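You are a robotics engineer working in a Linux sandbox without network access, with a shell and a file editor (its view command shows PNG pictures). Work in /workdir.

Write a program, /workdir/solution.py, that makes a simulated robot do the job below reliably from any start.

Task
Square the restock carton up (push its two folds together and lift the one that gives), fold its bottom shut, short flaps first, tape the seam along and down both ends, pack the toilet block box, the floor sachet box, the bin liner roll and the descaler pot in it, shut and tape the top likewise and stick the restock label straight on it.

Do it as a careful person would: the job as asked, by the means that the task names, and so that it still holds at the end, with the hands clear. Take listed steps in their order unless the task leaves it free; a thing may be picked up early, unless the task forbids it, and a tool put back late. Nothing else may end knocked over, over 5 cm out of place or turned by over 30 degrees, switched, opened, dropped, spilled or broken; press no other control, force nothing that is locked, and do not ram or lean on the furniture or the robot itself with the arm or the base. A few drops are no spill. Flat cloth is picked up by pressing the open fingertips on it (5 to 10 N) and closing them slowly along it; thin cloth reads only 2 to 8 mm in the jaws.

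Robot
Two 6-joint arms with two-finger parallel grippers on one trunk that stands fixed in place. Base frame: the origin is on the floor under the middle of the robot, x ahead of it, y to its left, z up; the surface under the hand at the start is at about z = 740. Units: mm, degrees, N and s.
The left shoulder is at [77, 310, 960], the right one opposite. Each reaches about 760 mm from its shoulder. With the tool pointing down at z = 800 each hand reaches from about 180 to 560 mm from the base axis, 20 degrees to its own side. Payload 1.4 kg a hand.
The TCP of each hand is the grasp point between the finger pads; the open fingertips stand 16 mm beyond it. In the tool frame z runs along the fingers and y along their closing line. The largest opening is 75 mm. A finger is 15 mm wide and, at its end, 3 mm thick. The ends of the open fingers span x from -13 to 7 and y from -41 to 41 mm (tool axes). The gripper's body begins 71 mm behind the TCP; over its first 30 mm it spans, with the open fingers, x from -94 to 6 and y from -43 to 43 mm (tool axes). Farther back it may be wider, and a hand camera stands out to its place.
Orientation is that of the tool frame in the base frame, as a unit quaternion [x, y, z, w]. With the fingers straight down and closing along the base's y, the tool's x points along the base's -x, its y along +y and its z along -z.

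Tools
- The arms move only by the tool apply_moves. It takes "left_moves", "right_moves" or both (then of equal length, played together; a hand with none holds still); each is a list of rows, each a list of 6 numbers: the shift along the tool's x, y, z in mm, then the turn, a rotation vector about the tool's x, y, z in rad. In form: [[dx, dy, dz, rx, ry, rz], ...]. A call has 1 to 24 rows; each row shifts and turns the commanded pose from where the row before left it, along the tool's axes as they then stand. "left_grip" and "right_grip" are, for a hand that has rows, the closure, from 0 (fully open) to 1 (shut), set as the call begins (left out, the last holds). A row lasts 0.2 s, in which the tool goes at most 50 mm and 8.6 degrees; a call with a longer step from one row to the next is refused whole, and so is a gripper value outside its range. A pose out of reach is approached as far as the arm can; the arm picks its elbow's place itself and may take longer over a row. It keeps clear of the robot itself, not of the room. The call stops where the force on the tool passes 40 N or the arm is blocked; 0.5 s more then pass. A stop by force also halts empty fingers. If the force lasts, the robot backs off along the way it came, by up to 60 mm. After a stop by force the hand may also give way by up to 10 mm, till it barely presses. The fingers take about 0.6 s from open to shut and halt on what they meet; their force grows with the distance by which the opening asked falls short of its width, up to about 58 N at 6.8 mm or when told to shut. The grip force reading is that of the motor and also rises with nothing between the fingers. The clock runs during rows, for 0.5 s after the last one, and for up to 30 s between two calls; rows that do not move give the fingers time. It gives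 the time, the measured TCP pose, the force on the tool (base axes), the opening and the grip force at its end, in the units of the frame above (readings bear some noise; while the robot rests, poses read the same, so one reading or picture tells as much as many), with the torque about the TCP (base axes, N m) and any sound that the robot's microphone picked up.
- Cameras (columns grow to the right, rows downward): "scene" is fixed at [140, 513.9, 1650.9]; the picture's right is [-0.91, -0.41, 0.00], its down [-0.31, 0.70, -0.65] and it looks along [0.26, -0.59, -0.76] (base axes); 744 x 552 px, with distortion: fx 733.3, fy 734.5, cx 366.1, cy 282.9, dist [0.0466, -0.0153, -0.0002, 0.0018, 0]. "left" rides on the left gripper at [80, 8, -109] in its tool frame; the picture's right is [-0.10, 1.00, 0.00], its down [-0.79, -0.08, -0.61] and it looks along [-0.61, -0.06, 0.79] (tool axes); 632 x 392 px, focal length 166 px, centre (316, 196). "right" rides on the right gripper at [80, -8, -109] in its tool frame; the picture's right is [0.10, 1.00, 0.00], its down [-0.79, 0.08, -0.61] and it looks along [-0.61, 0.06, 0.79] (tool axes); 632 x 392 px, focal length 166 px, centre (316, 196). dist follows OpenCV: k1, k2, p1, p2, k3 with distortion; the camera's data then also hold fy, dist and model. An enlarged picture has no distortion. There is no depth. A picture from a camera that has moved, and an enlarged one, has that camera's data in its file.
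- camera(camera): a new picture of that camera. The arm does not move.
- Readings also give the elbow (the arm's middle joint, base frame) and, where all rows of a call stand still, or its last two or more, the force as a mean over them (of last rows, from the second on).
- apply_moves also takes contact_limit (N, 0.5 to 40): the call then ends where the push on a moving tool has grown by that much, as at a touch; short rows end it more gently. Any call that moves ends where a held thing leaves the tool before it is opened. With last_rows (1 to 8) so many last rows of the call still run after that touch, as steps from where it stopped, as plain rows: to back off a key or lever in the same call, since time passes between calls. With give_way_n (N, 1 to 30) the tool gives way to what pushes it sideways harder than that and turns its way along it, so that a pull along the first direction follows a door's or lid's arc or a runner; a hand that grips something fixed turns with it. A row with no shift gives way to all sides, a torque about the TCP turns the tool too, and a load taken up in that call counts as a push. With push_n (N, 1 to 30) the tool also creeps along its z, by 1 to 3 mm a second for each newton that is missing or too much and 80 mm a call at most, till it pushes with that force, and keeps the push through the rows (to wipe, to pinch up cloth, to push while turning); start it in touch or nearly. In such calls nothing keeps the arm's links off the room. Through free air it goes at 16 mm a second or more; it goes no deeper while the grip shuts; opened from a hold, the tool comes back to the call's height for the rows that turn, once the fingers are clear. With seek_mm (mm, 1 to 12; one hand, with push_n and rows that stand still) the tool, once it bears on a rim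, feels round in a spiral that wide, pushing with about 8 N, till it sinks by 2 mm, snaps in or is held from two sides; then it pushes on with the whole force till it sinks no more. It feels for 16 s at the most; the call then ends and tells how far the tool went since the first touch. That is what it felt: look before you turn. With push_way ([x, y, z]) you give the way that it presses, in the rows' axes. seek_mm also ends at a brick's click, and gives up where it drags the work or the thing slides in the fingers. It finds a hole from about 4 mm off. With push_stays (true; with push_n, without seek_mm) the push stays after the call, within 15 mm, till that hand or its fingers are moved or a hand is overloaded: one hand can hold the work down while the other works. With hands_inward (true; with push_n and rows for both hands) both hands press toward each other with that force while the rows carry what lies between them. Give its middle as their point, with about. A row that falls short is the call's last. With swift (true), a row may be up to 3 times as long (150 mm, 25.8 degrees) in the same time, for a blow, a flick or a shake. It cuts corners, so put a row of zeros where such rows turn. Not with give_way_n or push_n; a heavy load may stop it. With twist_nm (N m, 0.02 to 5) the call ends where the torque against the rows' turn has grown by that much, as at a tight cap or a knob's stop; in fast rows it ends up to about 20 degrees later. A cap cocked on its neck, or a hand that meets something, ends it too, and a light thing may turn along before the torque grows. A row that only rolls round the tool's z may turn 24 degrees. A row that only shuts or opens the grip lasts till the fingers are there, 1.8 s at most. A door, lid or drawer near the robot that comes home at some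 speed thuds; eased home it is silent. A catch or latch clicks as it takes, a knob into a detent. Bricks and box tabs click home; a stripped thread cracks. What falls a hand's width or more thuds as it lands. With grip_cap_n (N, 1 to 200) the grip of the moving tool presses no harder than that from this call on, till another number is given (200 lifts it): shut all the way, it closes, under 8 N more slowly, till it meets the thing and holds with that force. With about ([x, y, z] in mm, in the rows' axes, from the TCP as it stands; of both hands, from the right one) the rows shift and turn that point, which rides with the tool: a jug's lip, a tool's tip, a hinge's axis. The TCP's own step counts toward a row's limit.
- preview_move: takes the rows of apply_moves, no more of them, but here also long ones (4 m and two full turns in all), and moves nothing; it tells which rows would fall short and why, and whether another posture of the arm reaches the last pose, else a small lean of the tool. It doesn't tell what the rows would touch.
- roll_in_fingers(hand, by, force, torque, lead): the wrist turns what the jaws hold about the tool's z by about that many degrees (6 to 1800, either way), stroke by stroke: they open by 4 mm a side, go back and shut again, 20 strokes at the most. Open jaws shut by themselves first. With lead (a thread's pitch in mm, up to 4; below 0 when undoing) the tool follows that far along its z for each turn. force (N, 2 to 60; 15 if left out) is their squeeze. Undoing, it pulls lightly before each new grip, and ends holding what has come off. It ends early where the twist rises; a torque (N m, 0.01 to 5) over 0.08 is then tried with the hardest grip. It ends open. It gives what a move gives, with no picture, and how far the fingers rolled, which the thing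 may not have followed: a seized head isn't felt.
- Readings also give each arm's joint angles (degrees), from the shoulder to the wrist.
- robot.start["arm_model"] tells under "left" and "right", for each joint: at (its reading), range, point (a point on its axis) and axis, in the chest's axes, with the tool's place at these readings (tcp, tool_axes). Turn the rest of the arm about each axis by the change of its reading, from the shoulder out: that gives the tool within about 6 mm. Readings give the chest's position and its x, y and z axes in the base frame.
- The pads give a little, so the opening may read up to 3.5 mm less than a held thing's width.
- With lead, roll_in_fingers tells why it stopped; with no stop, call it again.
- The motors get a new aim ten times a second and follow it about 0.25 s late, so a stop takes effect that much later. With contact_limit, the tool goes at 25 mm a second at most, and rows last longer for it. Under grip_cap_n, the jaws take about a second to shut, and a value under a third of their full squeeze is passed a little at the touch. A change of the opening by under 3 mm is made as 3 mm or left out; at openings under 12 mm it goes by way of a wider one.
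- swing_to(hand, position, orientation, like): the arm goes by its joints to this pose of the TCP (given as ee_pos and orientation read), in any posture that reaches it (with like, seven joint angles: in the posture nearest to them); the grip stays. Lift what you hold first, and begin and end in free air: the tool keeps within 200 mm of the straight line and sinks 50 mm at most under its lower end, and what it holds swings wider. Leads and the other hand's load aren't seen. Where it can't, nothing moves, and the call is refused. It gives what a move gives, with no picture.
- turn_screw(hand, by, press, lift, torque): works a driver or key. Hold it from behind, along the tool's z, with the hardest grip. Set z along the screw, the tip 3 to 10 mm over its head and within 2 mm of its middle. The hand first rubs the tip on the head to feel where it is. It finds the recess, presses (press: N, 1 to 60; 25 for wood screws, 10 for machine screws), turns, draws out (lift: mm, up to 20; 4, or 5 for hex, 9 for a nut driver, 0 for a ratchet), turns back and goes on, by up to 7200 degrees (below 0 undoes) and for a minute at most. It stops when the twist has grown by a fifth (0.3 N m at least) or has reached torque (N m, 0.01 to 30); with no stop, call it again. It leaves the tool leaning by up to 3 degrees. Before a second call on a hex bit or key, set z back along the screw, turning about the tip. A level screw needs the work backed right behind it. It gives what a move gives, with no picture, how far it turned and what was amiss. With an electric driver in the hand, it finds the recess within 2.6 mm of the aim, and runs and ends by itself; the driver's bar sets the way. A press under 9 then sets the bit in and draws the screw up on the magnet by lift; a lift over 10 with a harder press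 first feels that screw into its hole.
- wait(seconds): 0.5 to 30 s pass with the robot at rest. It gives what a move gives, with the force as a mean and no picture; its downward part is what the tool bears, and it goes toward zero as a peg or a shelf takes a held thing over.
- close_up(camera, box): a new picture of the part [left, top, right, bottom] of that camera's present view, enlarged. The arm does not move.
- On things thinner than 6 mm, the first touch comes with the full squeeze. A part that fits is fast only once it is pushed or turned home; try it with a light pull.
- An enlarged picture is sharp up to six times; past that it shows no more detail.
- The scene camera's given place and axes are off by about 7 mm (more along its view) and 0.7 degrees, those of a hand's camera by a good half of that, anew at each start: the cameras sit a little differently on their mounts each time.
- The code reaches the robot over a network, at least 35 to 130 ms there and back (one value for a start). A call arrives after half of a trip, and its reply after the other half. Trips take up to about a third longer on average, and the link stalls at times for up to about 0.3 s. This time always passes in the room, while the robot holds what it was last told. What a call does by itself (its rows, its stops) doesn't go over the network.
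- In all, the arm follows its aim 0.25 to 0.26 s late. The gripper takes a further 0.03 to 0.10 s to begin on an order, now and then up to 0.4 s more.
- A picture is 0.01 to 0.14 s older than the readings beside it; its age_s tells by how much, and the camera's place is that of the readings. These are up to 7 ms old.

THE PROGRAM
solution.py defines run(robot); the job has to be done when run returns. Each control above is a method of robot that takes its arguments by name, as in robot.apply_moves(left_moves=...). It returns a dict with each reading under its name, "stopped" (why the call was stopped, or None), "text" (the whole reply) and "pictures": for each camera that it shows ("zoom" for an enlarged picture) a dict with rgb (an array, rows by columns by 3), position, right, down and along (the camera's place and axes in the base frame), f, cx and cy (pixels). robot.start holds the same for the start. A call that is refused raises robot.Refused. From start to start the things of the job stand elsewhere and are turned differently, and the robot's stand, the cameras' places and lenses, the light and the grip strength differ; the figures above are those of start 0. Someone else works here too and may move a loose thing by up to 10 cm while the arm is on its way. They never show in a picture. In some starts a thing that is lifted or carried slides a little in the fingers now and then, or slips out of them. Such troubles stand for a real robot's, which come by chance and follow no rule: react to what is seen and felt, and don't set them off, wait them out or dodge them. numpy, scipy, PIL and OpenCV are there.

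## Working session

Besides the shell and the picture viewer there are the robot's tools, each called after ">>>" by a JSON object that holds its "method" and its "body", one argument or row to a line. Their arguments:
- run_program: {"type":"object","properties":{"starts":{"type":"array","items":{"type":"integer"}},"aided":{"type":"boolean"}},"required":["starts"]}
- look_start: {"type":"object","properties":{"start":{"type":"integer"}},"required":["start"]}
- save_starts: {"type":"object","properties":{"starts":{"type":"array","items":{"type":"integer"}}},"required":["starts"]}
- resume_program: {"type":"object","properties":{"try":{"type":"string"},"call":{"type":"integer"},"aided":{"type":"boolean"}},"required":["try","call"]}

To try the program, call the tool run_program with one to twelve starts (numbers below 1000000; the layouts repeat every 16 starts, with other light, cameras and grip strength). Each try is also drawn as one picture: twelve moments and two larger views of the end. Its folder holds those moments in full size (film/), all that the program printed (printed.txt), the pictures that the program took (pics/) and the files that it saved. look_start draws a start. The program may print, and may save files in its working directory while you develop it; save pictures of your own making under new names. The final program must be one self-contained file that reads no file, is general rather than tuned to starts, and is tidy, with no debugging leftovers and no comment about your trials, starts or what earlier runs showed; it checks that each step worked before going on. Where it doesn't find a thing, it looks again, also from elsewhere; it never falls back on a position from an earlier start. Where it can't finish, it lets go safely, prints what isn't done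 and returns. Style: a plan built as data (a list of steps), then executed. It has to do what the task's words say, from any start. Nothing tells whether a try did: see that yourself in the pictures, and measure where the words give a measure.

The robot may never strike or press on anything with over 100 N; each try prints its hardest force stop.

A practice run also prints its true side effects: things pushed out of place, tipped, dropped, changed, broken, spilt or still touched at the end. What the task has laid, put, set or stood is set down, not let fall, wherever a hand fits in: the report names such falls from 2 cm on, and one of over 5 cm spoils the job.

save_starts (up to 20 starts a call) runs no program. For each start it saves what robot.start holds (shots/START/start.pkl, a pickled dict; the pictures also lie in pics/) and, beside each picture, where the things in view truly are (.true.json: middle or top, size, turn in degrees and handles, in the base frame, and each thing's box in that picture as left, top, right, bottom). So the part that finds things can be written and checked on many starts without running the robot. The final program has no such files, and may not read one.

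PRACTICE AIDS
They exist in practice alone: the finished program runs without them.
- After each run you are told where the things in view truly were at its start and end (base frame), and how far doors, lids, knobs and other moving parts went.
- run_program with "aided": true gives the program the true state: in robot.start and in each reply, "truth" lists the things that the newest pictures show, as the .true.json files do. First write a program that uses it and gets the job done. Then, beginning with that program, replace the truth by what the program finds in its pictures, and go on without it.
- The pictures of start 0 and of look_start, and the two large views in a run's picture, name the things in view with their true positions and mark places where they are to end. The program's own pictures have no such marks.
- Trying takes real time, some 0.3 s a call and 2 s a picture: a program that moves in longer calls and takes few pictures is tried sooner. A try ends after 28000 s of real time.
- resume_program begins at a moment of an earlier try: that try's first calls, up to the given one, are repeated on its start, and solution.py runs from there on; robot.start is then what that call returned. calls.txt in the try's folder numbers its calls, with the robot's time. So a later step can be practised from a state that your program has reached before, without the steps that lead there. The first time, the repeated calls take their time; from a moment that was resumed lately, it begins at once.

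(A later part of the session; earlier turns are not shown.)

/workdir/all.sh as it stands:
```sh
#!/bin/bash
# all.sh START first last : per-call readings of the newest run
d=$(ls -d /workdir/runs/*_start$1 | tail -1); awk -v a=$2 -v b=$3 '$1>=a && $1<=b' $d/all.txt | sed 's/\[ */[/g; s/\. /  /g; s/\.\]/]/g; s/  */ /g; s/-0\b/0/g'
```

View /workdir/v/b.png

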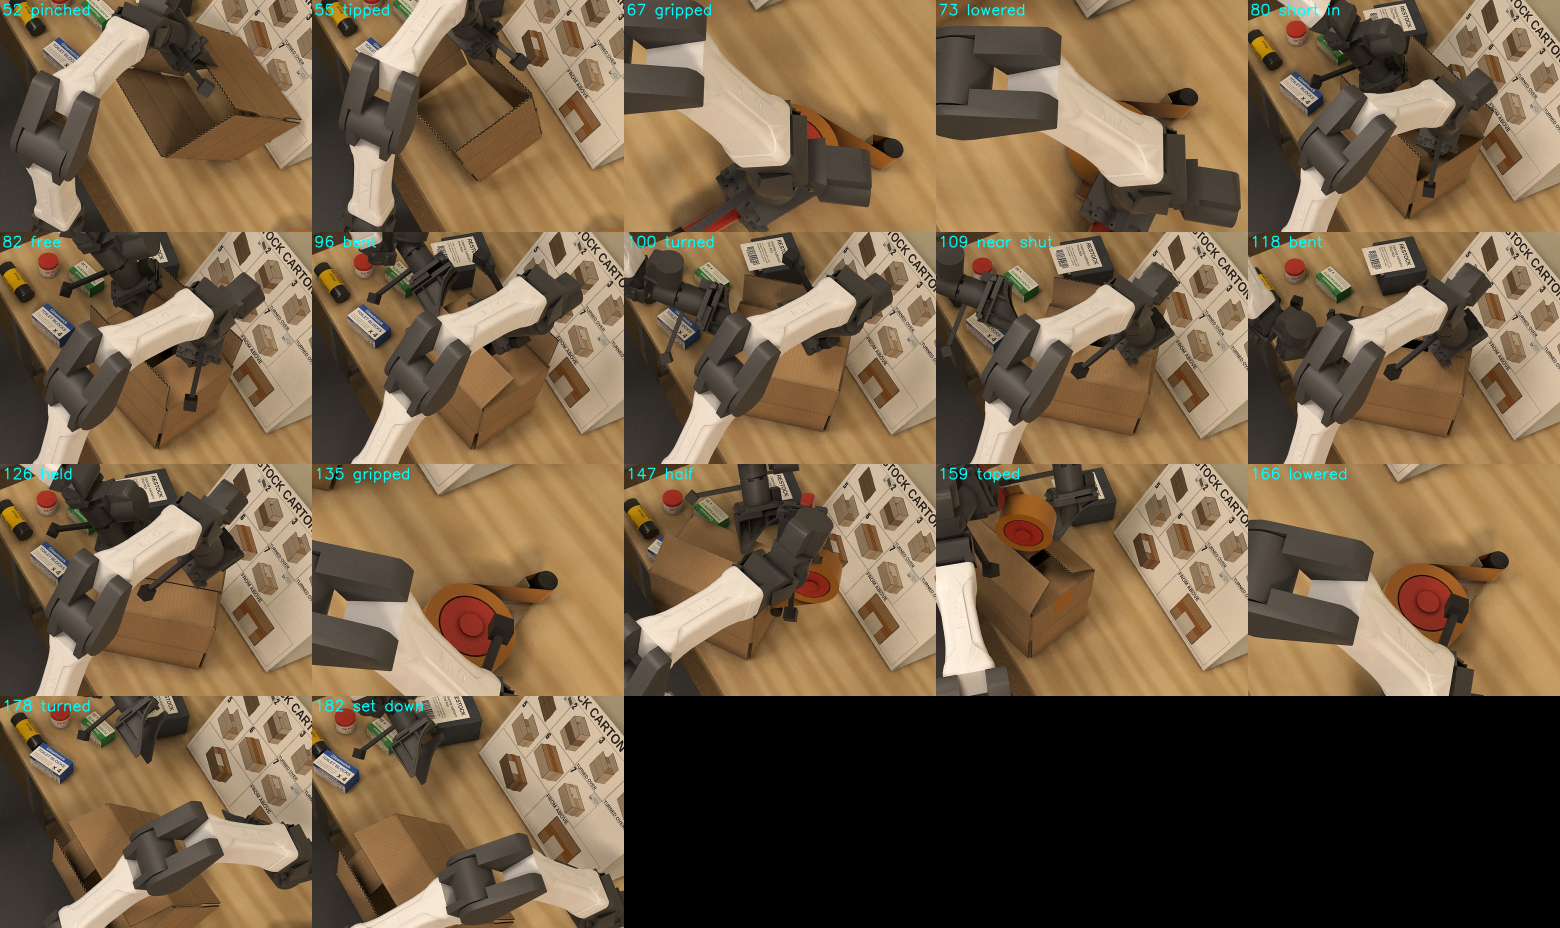

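View /workdir/v/a.png

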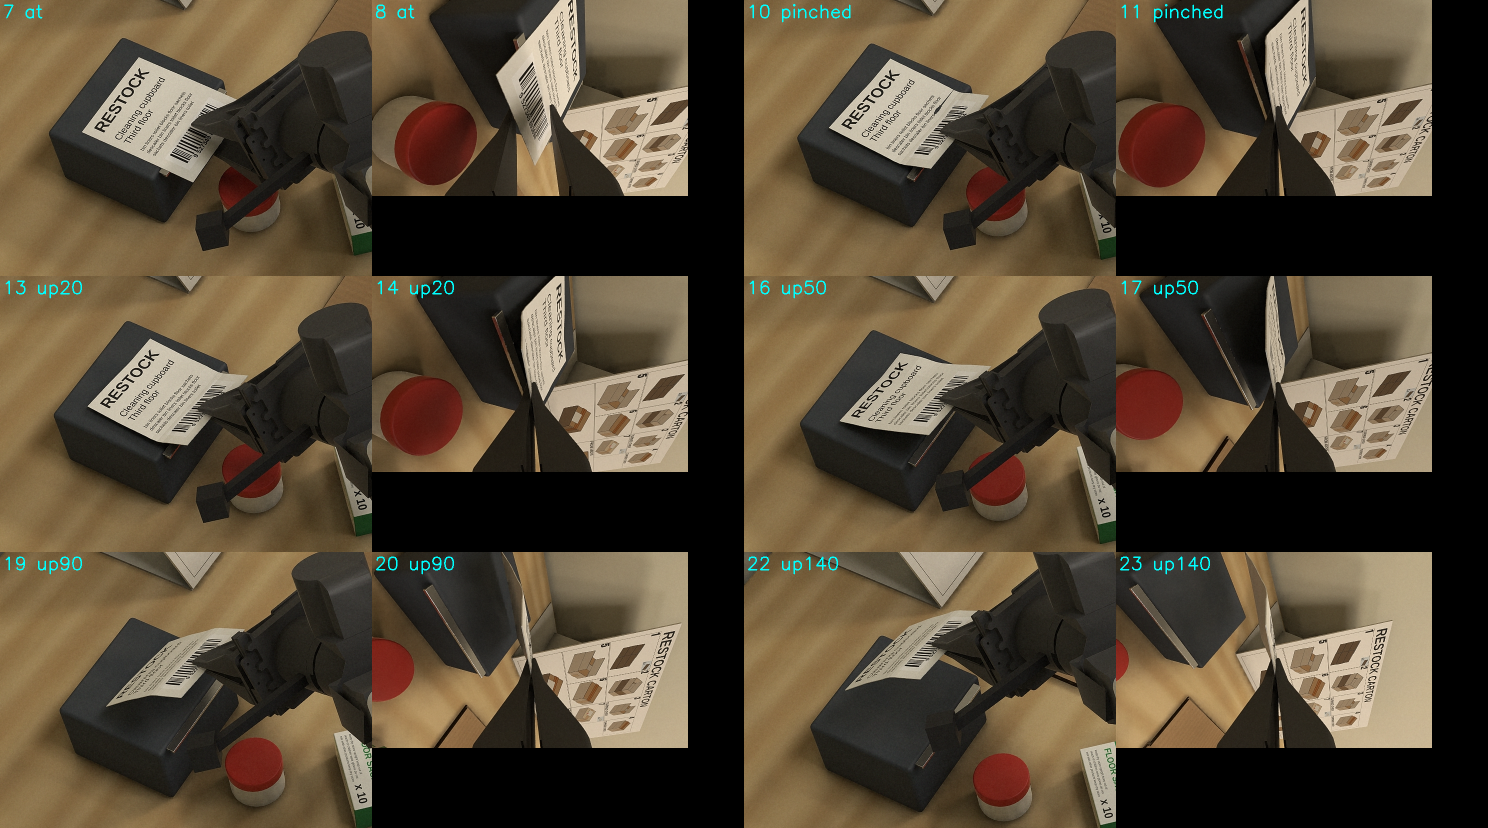

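```bash
cd /workdir
for r in 039 040 041 042 043 044 045 046 047; do for d in runs/${r}_*; do echo "-- $d"; grep -h roller $d/log.txt | sed 's/\[ */[/g; s/  */ /g' | awk '{$1=$1};1' | sed 's/tilt.*F \[/F [/; s/ w .*rip/ rip/' | cut -c1-120 | tail -12; done; done 2>/dev/null | head -120; ./all.sh 2 135 142 | cut -d'|' -f1,3
```

```text
-- runs/039_start0
-- runs/040_start0
-133,4 #147 roller [-130.6 8.6 -2.9] err [2.4 8.6 -6.9] gam 86 F [-3.5 0. -7.2] w 21.8 L [83. -6.2 58.1]
-129,10 #148 roller [-131.4 19. -9.4] err [-2.4 19. -19.4] gam 88 F [-4.2 -1.6 -1.6] w 21.8 L [84.1 -6.3 57.7]
-120,12 #149 roller [-131.4 52.9 -37.6] err [-11.4 52.9 -49.6] gam 93 F [-3. -0.7 -4. ] w 21.8 L [83.8 -6.7 58.4]
-105,12 #150 roller [-131. 58.7 -42. ] err [-26. 58.7 -54. ] gam 101 F [-4.9 -1.3 -4.2] w 21.8 L [83.8 -6.7 58.4]
-90,12 #151 roller [-129.7 60.6 -40.9] err [-39.7 60.6 -52.9] gam 103 F [-6.6 -2.8 -3. ] w 21.8 L [83.9 -6.6 58.4]
-70,12 #152 roller [-127.2 66.5 -39.9] err [-57.2 66.5 -51.9] gam 106 F [-6.7 0.8 -6.3] w 21.8 L [84.8 -6.1 58.3]
-50,12 #153 roller [-124. 71.4 -43. ] err [-74. 71.4 -55. ] gam 109 F [-8.2 6.3 -8. ] w 21.8 L [85.8 -5.4 58. ]
-30,12 #154 roller [-121.1 75.3 -41.6] err [-91.1 75.3 -53.6] gam 111 F [-9.4 3.6 -6.6] w 21.8 L [87.3 -5.1 58.1]
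-10,12 #155 roller [-117.1 79.2 -37.6] err [-107.1 79.2 -49.6] gam 113 F [-11.6 4.6 -6.2] w 21.8 L [90.7 -4.8 58.5]
slack #157 roller [-129.1 86.7 -36.7] err [-12. 7.5 0.9] gam 115 F [-0.9 4.5 -6.3] w 21.8 L [87.5 -3.6 57. ]
lift #158 roller [-129.5 88.8 3.5] err [-0.4 2. 0.2] gam 115 F [-0. 5.8 -9.3] w 21.8 L [87.6 -3.5 57. ]
back #159 roller [-257.1 4.8 77.7] err [2.9 4.8 -2.3] gam 89 F [4. 2.3 -8.6] w 21.8 L [87.6 -3.5 57. ]
-- runs/041_start0
-128,5 #147 roller [-124.4 0.9 9.9] err [3.6 0.9 4.9] gam 86 F [-0.8 0. -6.4] w 21.8 L [84.2 -5.9 57.3]
-120,10 #148 roller [-112.2 2.3 13.4] err [7.8 2.3 3.4] gam 87 F [-0.3 1.3 -8.4] w 21.8 L [84.3 -6. 57.4]
-112,10 #149 roller [-105.8 2.4 12.8] err [6.2 2.4 2.8] gam 89 F [-2.5 -2.7 -1. ] w 21.8 L [84.1 -6. 57.4]
-112,10 #150 roller [-107.8 5.5 9.9] err [4.2 5.5 -0.1] gam 89 F [-1.4 -3.6 5.5] w 21.8 L [84.1 -5.8 58. ]
-95,10 #151 roller [-96.4 3.5 9.6] err [-1.4 3.5 -0.4] gam 95 F [-2.7 -3.3 3.9] w 21.8 L [83.8 -5.6 58.1]
-80,10 #152 roller [-81.1 3.8 9.7] err [-1.1 3.8 -0.3] gam 95 F [-1.2 -0.8 3. ] w 21.8 L [83.7 -5.8 58.2]
-60,10 #153 roller [-62.1 4.9 9.7] err [-2.1 4.9 -0.3] gam 95 F [-1.8 -0.4 3. ] w 21.8 L [83.7 -5.7 58.2]
-40,10 #154 roller [-42.7 3. 9.9] err [-2.7 3. -0.1] gam 95 F [-2.7 3.3 1.1] w 21.8 L [83.7 -5.7 58.2]
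-20,10 #155 roller [-23.4 2. 10. ] err [-3.4 2. -0. ] gam 95 F [-2.7 3. -0.2] w 21.8 L [83.7 -5.7 58.2]
0,10 #156 roller [-2.5 1. 10.2] err [-2.5 1. 0.2] gam 95 F [-2.2 1.9 1.6] w 21.8 L [83.7 -5.7 58.2]
slack #158 roller [-0.8 0.6 11.5] err [1.7 -0.4 1.3] gam 95 F [-1.4 1.5 -5.6] w 21.8 L [85. -5. 56.9]
lift #159 roller [0.8 3.1 39.5] err [1.5 2.5 -2.1] gam 94 F [-2.2 0.2 -5.1] w 21.8 L [84.9 -5. 56.9]
-- runs/042_start0
-- runs/043_start0
-131,-12 #147 roller [-131.1 1.2 -8.5] err [-0.1 1.2 3.5] gam 85 F [0.4 4.3 -9.3] w 21.8 L [85.4 -9. 58. ]
-130,-4 #148 roller [-133.5 0.9 -4.2] err [-3.5 0.9 -0.2] gam 86 F [3.1 3.3 -9. ] w 21.8 L [85.9 -8.7 57.6]
-128,5 #149 roller [-127. -0.4 9.1] err [1. -0.4 4.1] gam 86 F [-2.6 -1.8 -4.2] w 21.8 L [86. -8.5 57.7]
-120,10 #150 roller [-114.4 -1.1 15.7] err [5.6 -1.1 5.7] gam 87 F [-9.2 -5.2 2.1] w 21.8 L [86.3 -8.5 57.5]
-112,10 #151 roller [-104.1 0.3 15.5] err [7.9 0.3 5.5] gam 89 F [-5.6 -2.5 0.9] w 21.8 L [86.3 -8.4 57.4]
-112,10 #152 roller [-107. 0.3 12.6] err [5. 0.3 2.6] gam 89 F [-5.8 -3.3 7. ] w 21.8 L [86. -8.1 58. ]
-70,10 #153 roller [-73.2 0. 12.2] err [-3.2 0. 2.2] gam 96 F [-5.2 -3.6 6.3] w 21.8 L [86. -7.9 57.9]
-30,10 #154 roller [-33.1 0.9 12.2] err [-3.1 0.9 2.2] gam 95 F [-4.6 -3.7 5.8] w 21.8 L [86. -7.8 57.9]
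10,10 #155 roller [7.9 1.4 11.9] err [-2.1 1.4 1.9] gam 95 F [-2.1 -2.4 5.4] w 21.8 L [86. -7.8 57.9]
50,10 #164 roller [50.4 1.5 12.1] err [0.4 1.5 2.1] gam 107 F [-1.3 -2.1 3.3] w 21.8 L [62.2 -59.5 58.1]
85,10 #165 roller [78.3 2. 12. ] err [-6.7 2. 2. ] gam 121 F [-2.7 1.6 2.4] w 21.8 L [62.3 -59.5 58.1]
112,10 #166 roller [104.1 6.1 11. ] err [-7.9 6.1 1. ] gam 131 F [-5.2 3.8 0.3] w 21.8 L [62.3 -59.6 58.1]
-- runs/044_start0
133,-10 #167 roller [141.4 3.7 -11.9] err [0. 0. 0.] gam 137 F [-0.6 0.7 -1.8] w 21.8 L [58. -57.2 64.1]
131,-10 #168 roller [88.7 19.8 17.1] err [-42.3 19.8 27.1] gam 149 F [-0.7 2.3 -4.9] w 21.8 L [71.6 -53.5 57.5]
131,-25 #169 roller [84.7 20.3 10.4] err [-46.3 20.3 35.4] gam 151 F [-0.4 1.4 1. ] w 21.8 L [71.9 -53.4 57.4]
131,-40 #170 roller [77.2 21.9 9.1] err [-53.8 21.9 49.1] gam 153 F [1.2 -0.3 3.3] w 21.8 L [72. -53.4 57.3]
131,-55 #171 roller [67.8 27.2 8.1] err [-63.2 27.2 63.1] gam 155 F [1.8 -0.5 4.8] w 21.8 L [72.1 -53.4 57.3]
131.7379725676967,-55 #173 roller [55.3 30.7 8.3] err [-76.4 30.7 63.3] gam 149 F [0.9 -0.3 -1.5] w 21.8 L [72.1 -53.4 5
135.14916984924434,-55 #174 roller [52.4 26.9 8.5] err [-82.8 26.9 63.5] gam 142 F [2. -1. 1.5] w 21.8 L [72.3 -53.3 57.
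138.33452790115976,-55 #175 roller [51.4 16.9 10.2] err [-86.9 16.9 65.2] gam 134 F [2.1 -1.8 1.8] w 21.8 L [72.5 -53.2 
141.24656037166878,-55 #176 roller [59. -1.1 12. ] err [-82.2 -1.1 67. ] gam 126 F [0.3 1. 0.8] w 21.8 L [72.6 -53.1 57.
134,-55 #178 roller [107.7 -31.9 13.3] err [-26.3 -31.9 68.3] gam 118 F [0.8 0.1 2.4] w 21.8 L [66.1 -55.8 58. ]
160,-50 #179 roller [157. -7.8 -38.1] err [-3. -7.8 11.9] gam 135 F [-0. 0.3 -3.2] w 21.8 L [65.5 -56.3 58. ]
170,30 #180 roller [158.6 -6.4 -20.3] err [0. 0. 0.] gam 133 F [1.1 1.2 -6.1] w 21.8 L [65.5 -56.3 58. ]
-- runs/045_start0
(-131.0, -12.0, 85.0, 5.0, -0.7) #143 roller [-131.4 1.9 -12.7] err [-0.4 1.9 -0.7] gam 85 F [-3.5 -0.1 -7.4] w 21.8 L [
(-114.0, 10.0, 90.0, 0.5, 0.5) #144 roller [-106.1 1.6 13.7] err [7.9 1.6 3.7] gam 89 F [-7.9 -3.4 0.5] w 21.8 L [86.7 -
(10.0, 10.0, 95.0, 0.5, 7.0) #145 roller [9.4 1.6 10.8] err [-0.6 1.6 0.8] gam 95 F [-2.8 -0.3 3.5] w 21.8 L [86.1 -4.4 
(114.0, 10.0, 130.0, 0.5, 1.0) #152 roller [120.6 -0.3 10.9] err [6.6 -0.3 0.9] gam 129 F [-1. 2.1 -1.7] w 21.8 L [99.5 
(133.0, -10.0, 138.0, 0.0, 0.0) #153 roller [137.7 -1.7 -8.2] err [4.7 -1.7 1.8] gam 137 F [0.2 -0.6 -1.9] w 21.8 L [99.
(131.0, -10.0, 140.0, -5.0, 0.0) #154 roller [132.1 -1.2 -6.1] err [1.1 -1.2 3.9] gam 140 F [2.3 -0.2 -1. ] w 21.8 L [10
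(131.0, -55.0, 140.0, -5.0, 0.5) #155 roller [129.9 -22.5 -3.9] err [-1.1 -22.5 51.1] gam 143 F [8. 1. 8.6] w 21.8 L [10
(132.7, -55.0, 133.0, -5.0, 0.0) #157 roller [129.2 -25.6 -1.8] err [-3.5 -25.6 53.2] gam 135 F [8. 2.2 1.5] w 21.8 L [1
(136.1, -55.0, 126.0, -5.0, 0.0) #158 roller [128. -27.6 0. ] err [-8.1 -27.6 55. ] gam 128 F [7.2 0.5 2.5] w 21.8 L [10
(139.2, -55.0, 119.0, -5.0, 0.0) #159 roller [126.7 -30.1 1.5] err [-12.5 -30.1 56.5] gam 121 F [6.9 -0.7 1.7] w 21.8 L 
(142.0, -55.0, 112.0, -5.0, 0.0) #160 roller [126.2 -32.7 2.3] err [-15.8 -32.7 57.3] gam 115 F [5.5 -1. 1.6] w 21.8 L [
(165.0, 35.0, 115.0, 0.0, 0.0) #162 roller [168.3 0. 37.7] err [3.3 0. 2.7] gam 114 F [0.8 0.6 -7. ] w 21.8 L [99.2 -60.
-- runs/046_start0
(134.0, -20.0, 145.0, 0.0, 0.0) #155 roller [137. -3.9 -9.9] err [3. -3.9 10.1] gam 145 F [0.1 -0.1 0.5] w 21.8 L [99.6 
(133.0, -20.0, 145.0, -4.0, 0.0) #156 roller [132.9 -4.3 -8. ] err [-0.1 -4.3 12. ] gam 145 F [7.3 -1.4 -2.9] w 21.8 L [
(133.0, -30.0, 145.0, -4.0, 0.5) #158 roller [132.6 -8.4 -7. ] err [-0.4 -8.4 23. ] gam 146 F [5.2 0.8 3.9] w 21.8 L [10
(133.0, -40.0, 145.0, -4.0, 0.5) #159 roller [132.2 -13.1 -6.6] err [-0.8 -13.1 33.4] gam 146 F [6. 0.7 6.6] w 21.8 L [1
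(133.0, -55.0, 145.0, -4.0, 0.5) #161 roller [132.4 -19.8 -7.1] err [-0.6 -19.8 47.9] gam 148 F [6. 2.2 8.6] w 21.8 L [1
(133.0, -55.0, 138.0, -5.0, 0.0) #163 roller [130.7 -22.4 -3.9] err [-2.3 -22.4 51.1] gam 140 F [9.8 -0.3 3.9] w 21.8 L 
(136.2, -55.0, 130.0, -5.0, 0.0) #164 roller [129.1 -25. -0.9] err [-7. -25. 54.1] gam 132 F [8.1 1.5 0. ] w 21.8 L [101
(139.9, -55.0, 122.0, -5.0, 0.0) #165 roller [127.7 -28.6 1.2] err [-12.2 -28.6 56.2] gam 124 F [5.7 1.6 -1.7] w 21.8 L 
(143.2, -55.0, 114.0, -5.0, 0.0) #166 roller [126.3 -31.2 2.3] err [-16.9 -31.2 57.3] gam 117 F [6. 0.8 -1.9] w 21.8 L [
(146.2, -55.0, 106.0, -5.0, 0.0) #167 roller [125.6 -35.3 3.7] err [-20.6 -35.3 58.7] gam 109 F [5. 1.9 -2. ] w 21.8 L [
-- runs/047_start0
(144.0, -18.0, 155.0, 0.0, 0.0) #154 roller [148.1 0.5 -18.6] err [4.1 0.5 -0.6] gam 154 F [-1.4 -0.2 -0.9] w 21.8 L [99
(136.0, -18.0, 155.0, 0.0, 0.0) #155 roller [140.5 -0.5 -16.5] err [4.5 -0.5 1.5] gam 154 F [4.6 -4.1 -4.7] w 21.8 L [99
(134.0, -18.0, 155.0, -5.0, 0.0) #156 roller [128.2 3.7 -12.6] err [-5.8 3.7 5.4] gam 155 F [6.5 -4.3 -4.3] w 21.8 L [10
(134.0, -30.0, 155.0, -5.0, 0.5) #158 roller [127.6 2.9 -23.6] err [-6.4 2.9 6.4] gam 156 F [5.1 0.2 -2.6] w 21.8 L [100
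(134.0, -42.0, 155.0, -5.0, 0.5) #159 roller [127.6 2.9 -34.8] err [-6.4 2.9 7.2] gam 156 F [4.3 0.4 0.4] w 21.8 L [100.
(134.0, -56.0, 155.0, -5.0, 0.5) #160 roller [127.6 3.1 -49.4] err [-6.4 3.1 6.6] gam 156 F [4.6 0.5 0.1] w 21.8 L [100.
(136.0, -56.0, 145.0, -5.0, 0.0) #162 roller [129.6 3. -49.5] err [-6.4 3. 6.5] gam 146 F [4.7 0.4 -7.8] w 21.8 L [100.2
(136.0, -56.0, 135.0, -5.0, 0.0) #163 roller [129.2 1.8 -47.8] err [-6.8 1.8 8.2] gam 136 F [6.5 -0.7 -6.2] w 21.8 L [10
(137.6, -56.0, 127.0, -5.0, 0.0) #164 roller [129.4 -0.2 -47. ] err [-8.2 -0.2 9. ] gam 128 F [6.8 -1.2 -6.2] w 21.8 L [
(165.0, 35.0, 115.0, 0.0, 0.0) #166 roller [167.9 0.7 36.5] err [2.9 0.7 1.5] gam 115 F [0.1 0.4 -7.5] w 21.8 L [97.9 -5
136 247.3 | r [416 -580 813] e[-2 0 -3] P[0 0 0] F[0 1 -6] w22 q[-47 43 86 49 78 102]
137 252.8 | r [534 -326 829] e[0 -2 -3] P[0 0 0] F[0 1 -8] w22 q[-28 36 85 4 51 17]
138 255.8 | r [548 -227 870] e[1 0 1] P[0 0 0] F[-2 1 -6] w22 q[-12 28 85 2 30 -11]
139 259.0 | r [525 -211 913] e[-1 -1 -4] P[-4 3 1] F[1 -3 -8] w22 q[-10 21 84 9 32 -10]
140 261.8 | r [525 -206 943] e[14 -9 3] P[0 0 0] F[9 -2 0] w22 q[-5 9 93 7 39 -17]
141 267.3 | r [489 -201 940] e[71 -85 0] P[0 0 -7] F[11 -8 0] w23 q[11 -13 117 0 67 -25]
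142 269.4 | r [489 -201 940] e[72 -85 0] P[0 0 -7] F[10 -8 0] w23 q[11 -14 117 0 67 -25]
```

```bash
cd /workdir && for r in 037 038 041 043 045 047; do for d in runs/${r}_*; do echo "-- $d"; grep -hE "roller|heard" $d/log.txt | sed 's/\[ */[/g; s/  */ /g' | sed -E 's/err.*gam/gam/; s/tilt.*F \[/F [/; s/ F \[.*\]( rip)/\1/; s/ F \[.*//' | cut -c1-100 | tail -32 | tr '\n' '|' | cut -c1-1900; echo; done; done 2>/dev/null; ls runs/047_start0/w runs/047_start0/film | tail -30 | tr '\n' ' '
```

```text
-- runs/037_start0

-- runs/038_start0
 roller [-163.5 2.2 -57.4] gam 84.78 []| roller [-133.8 -0.1 -56.1] gam 84.84 []| roller [-133.1 -5.1 -19.9] gam 84.97 []| >> 146 262.4 ['heard: rip']| roller [-109.5 -2.2 13.9] gam 81.34 []| roller [-97.8 6.2 12.3] gam 88.55 []| roller [-61.8 6.9 11.4] gam 91.0 []| >> 152 269.1 ['heard: snap']| roller [-19.8 8.7 11.7] gam 90.49 []|

-- runs/041_start0
-131,-62 #141 roller [-136.7 0.4 -58.2] gam 85|-130,-62 #142 roller [-132.1 0.7 -58.5] gam 85| >> 143 260.6 ['heard: rip']|-130,-45 #143 roller [-132.1 1.5 -42.9] gam 85|-130,-30 #144 roller [-132.2 0.4 -27.6] gam 85| >> 145 263.1 ['heard: rip']|-130,-12 #145 roller [-132.1 0.6 -9.3] gam 85|-130,-4 #146 roller [-131.4 -1. 1.3] gam 85|-128,5 #147 roller [-124.4 0.9 9.9] gam 86|-120,10 #148 roller [-112.2 2.3 13.4] gam 87|-112,10 #149 roller [-105.8 2.4 12.8] gam 89| >> 150 268.6 ['heard: rip']|-112,10 #150 roller [-107.8 5.5 9.9] gam 89| >> 151 270.4 ['heard: rip']|-95,10 #151 roller [-96.4 3.5 9.6] gam 95|-80,10 #152 roller [-81.1 3.8 9.7] gam 95| >> 153 272.9 ['heard: rip']|-60,10 #153 roller [-62.1 4.9 9.7] gam 95| >> 154 274.2 ['heard: rip']|-40,10 #154 roller [-42.7 3. 9.9] gam 95| >> 155 275.6 ['heard: rip']|-20,10 #155 roller [-23.4 2. 10. ] gam 95| >> 156 277.0 ['heard: rip']|0,10 #156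 roller [-2.5 1. 10.2] gam 95|slack #158 roller [-0.8 0.6 11.5] gam 95|lift #159 roller [0.8 3.1 39.5] gam 94|

-- runs/043_start0
-132,-58 #144 roller [-137.1 1.5 -56.9] gam 85|-131,-58 #145 roller [-131.3 1.9 -56.1] gam 85| >> 146 264.9 ['heard: rip']|-131,-35 #146 roller [-131.2 1.7 -34.3] gam 85| >> 147 266.2 ['heard: rip']|-131,-12 #147 roller [-131.1 1.2 -8.5] gam 85|-130,-4 #148 roller [-133.5 0.9 -4.2] gam 86|-128,5 #149 roller [-127. -0.4 9.1] gam 86|-120,10 #150 roller [-114.4 -1.1 15.7] gam 87|-112,10 #151 roller [-104.1 0.3 15.5] gam 89| >> 152 271.7 ['heard: rip']|-112,10 #152 roller [-107. 0.3 12.6] gam 89| >> 153 274.3 ['heard: rip']|-70,10 #153 roller [-73.2 0. 12.2] gam 96| >> 154 276.3 ['heard: rip']|-30,10 #154 roller [-33.1 0.9 12.2] gam 95| >> 155 278.2 ['heard: rip']|10,10 #155 roller [7.9 1.4 11.9] gam 95| >> 164 291.0 ['heard: rip, rip']|50,10 #164 roller [50.4 1.5 12.1] gam 107| >> 165 294.4 ['heard: rip']|85,10 #165 roller [78.3 2. 12. ] gam 121| >> 166 297.1 ['heard: rip, rip']|112,10 #166 roller [104.1 6.1 11. ] gam 131|

-- runs/045_start0
 >> 143 264.8 ['heard: rip']|(-131.0, -12.0, 85.0, 5.0, -0.7) #143 roller [-131.4 1.9 -12.7] gam 85|(-114.0, 10.0, 90.0, 0.5, 0.5) #144 roller [-106.1 1.6 13.7] gam 89| >> 145 272.6 ['heard: rip, rip, rip, rip']|(10.0, 10.0, 95.0, 0.5, 7.0) #145 roller [9.4 1.6 10.8] gam 95| >> 151 286.3 ['heard: rip, rip, rip, rip']| >> 152 288.8 ['heard: rip']|(114.0, 10.0, 130.0, 0.5, 1.0) #152 roller [120.6 -0.3 10.9] gam 129|(133.0, -10.0, 138.0, 0.0, 0.0) #153 roller [137.7 -1.7 -8.2] gam 137| >> 154 292.6 ['heard: rip']|(131.0, -10.0, 140.0, -5.0, 0.0) #154 roller [132.1 -1.2 -6.1] gam 140|(131.0, -55.0, 140.0, -5.0, 0.5) #155 roller [129.9 -22.5 -3.9] gam 143|(132.7, -55.0, 133.0, -5.0, 0.0) #157 roller [129.2 -25.6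 -1.8] gam 135|(136.1, -55.0, 126.0, -5.0, 0.0) #158 roller [128. -27.6 0. ] gam 128|(139.2, -55.0, 119.0, -5.0, 0.0) #159 roller [126.7 -30.1 1.5] gam 121|(142.0, -55.0, 112.0, -5.0, 0.0) #160 roller [126.2 -32.7 2.3] gam 115|(165.0, 35.0, 115.0, 0.0, 0.0) #162 roller [168.3 0. 37.7] gam 114|

-- runs/047_start0
(144.0, -18.0, 155.0, 0.0, 0.0) #154 roller [148.1 0.5 -18.6] gam 154|(136.0, -18.0, 155.0, 0.0, 0.0) #155 roller [140.5 -0.5 -16.5] gam 154| >> 156 296.4 ['heard: rip']|(134.0, -18.0, 155.0, -5.0, 0.0) #156 roller [128.2 3.7 -12.6] gam 155|(134.0, -30.0, 155.0, -5.0, 0.5) #158 roller [127.6 2.9 -23.6] gam 156| >> 159 298.4 ['heard: rip']|(134.0, -42.0, 155.0, -5.0, 0.5) #159 roller [127.6 2.9 -34.8] gam 156|(134.0, -56.0, 155.0, -5.0, 0.5) #160 roller [127.6 3.1 -49.4] gam 156|(136.0, -56.0, 145.0, -5.0, 0.0) #162 roller [129.6 3. -49.5] gam 146|(136.0, -56.0, 135.0, -5.0, 0.0) #163 roller [129.2 1.8 -47.8] gam 136| >> 164 304.0 ['heard: snap']|(137.6, -56.0, 127.0, -5.0, 0.0) #164 roller [129.4 -0.2 -47. ] gam 128|(165.0, 35.0, 115.0, 0.0, 0.0) #166 roller [167.9 0.7 36.5] gam 115|

runs/047_start0/film: 00_289s.png 01_289s.png 02_289s.png 03_304s.png 04_304s.png 05_304s.png 06_304s.png 07_304s.png 08_304s.png 09_316s.png 10_316s.png 11_316s.png ls: cannot access 'runs/047_start0/w': No such file or directory
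```

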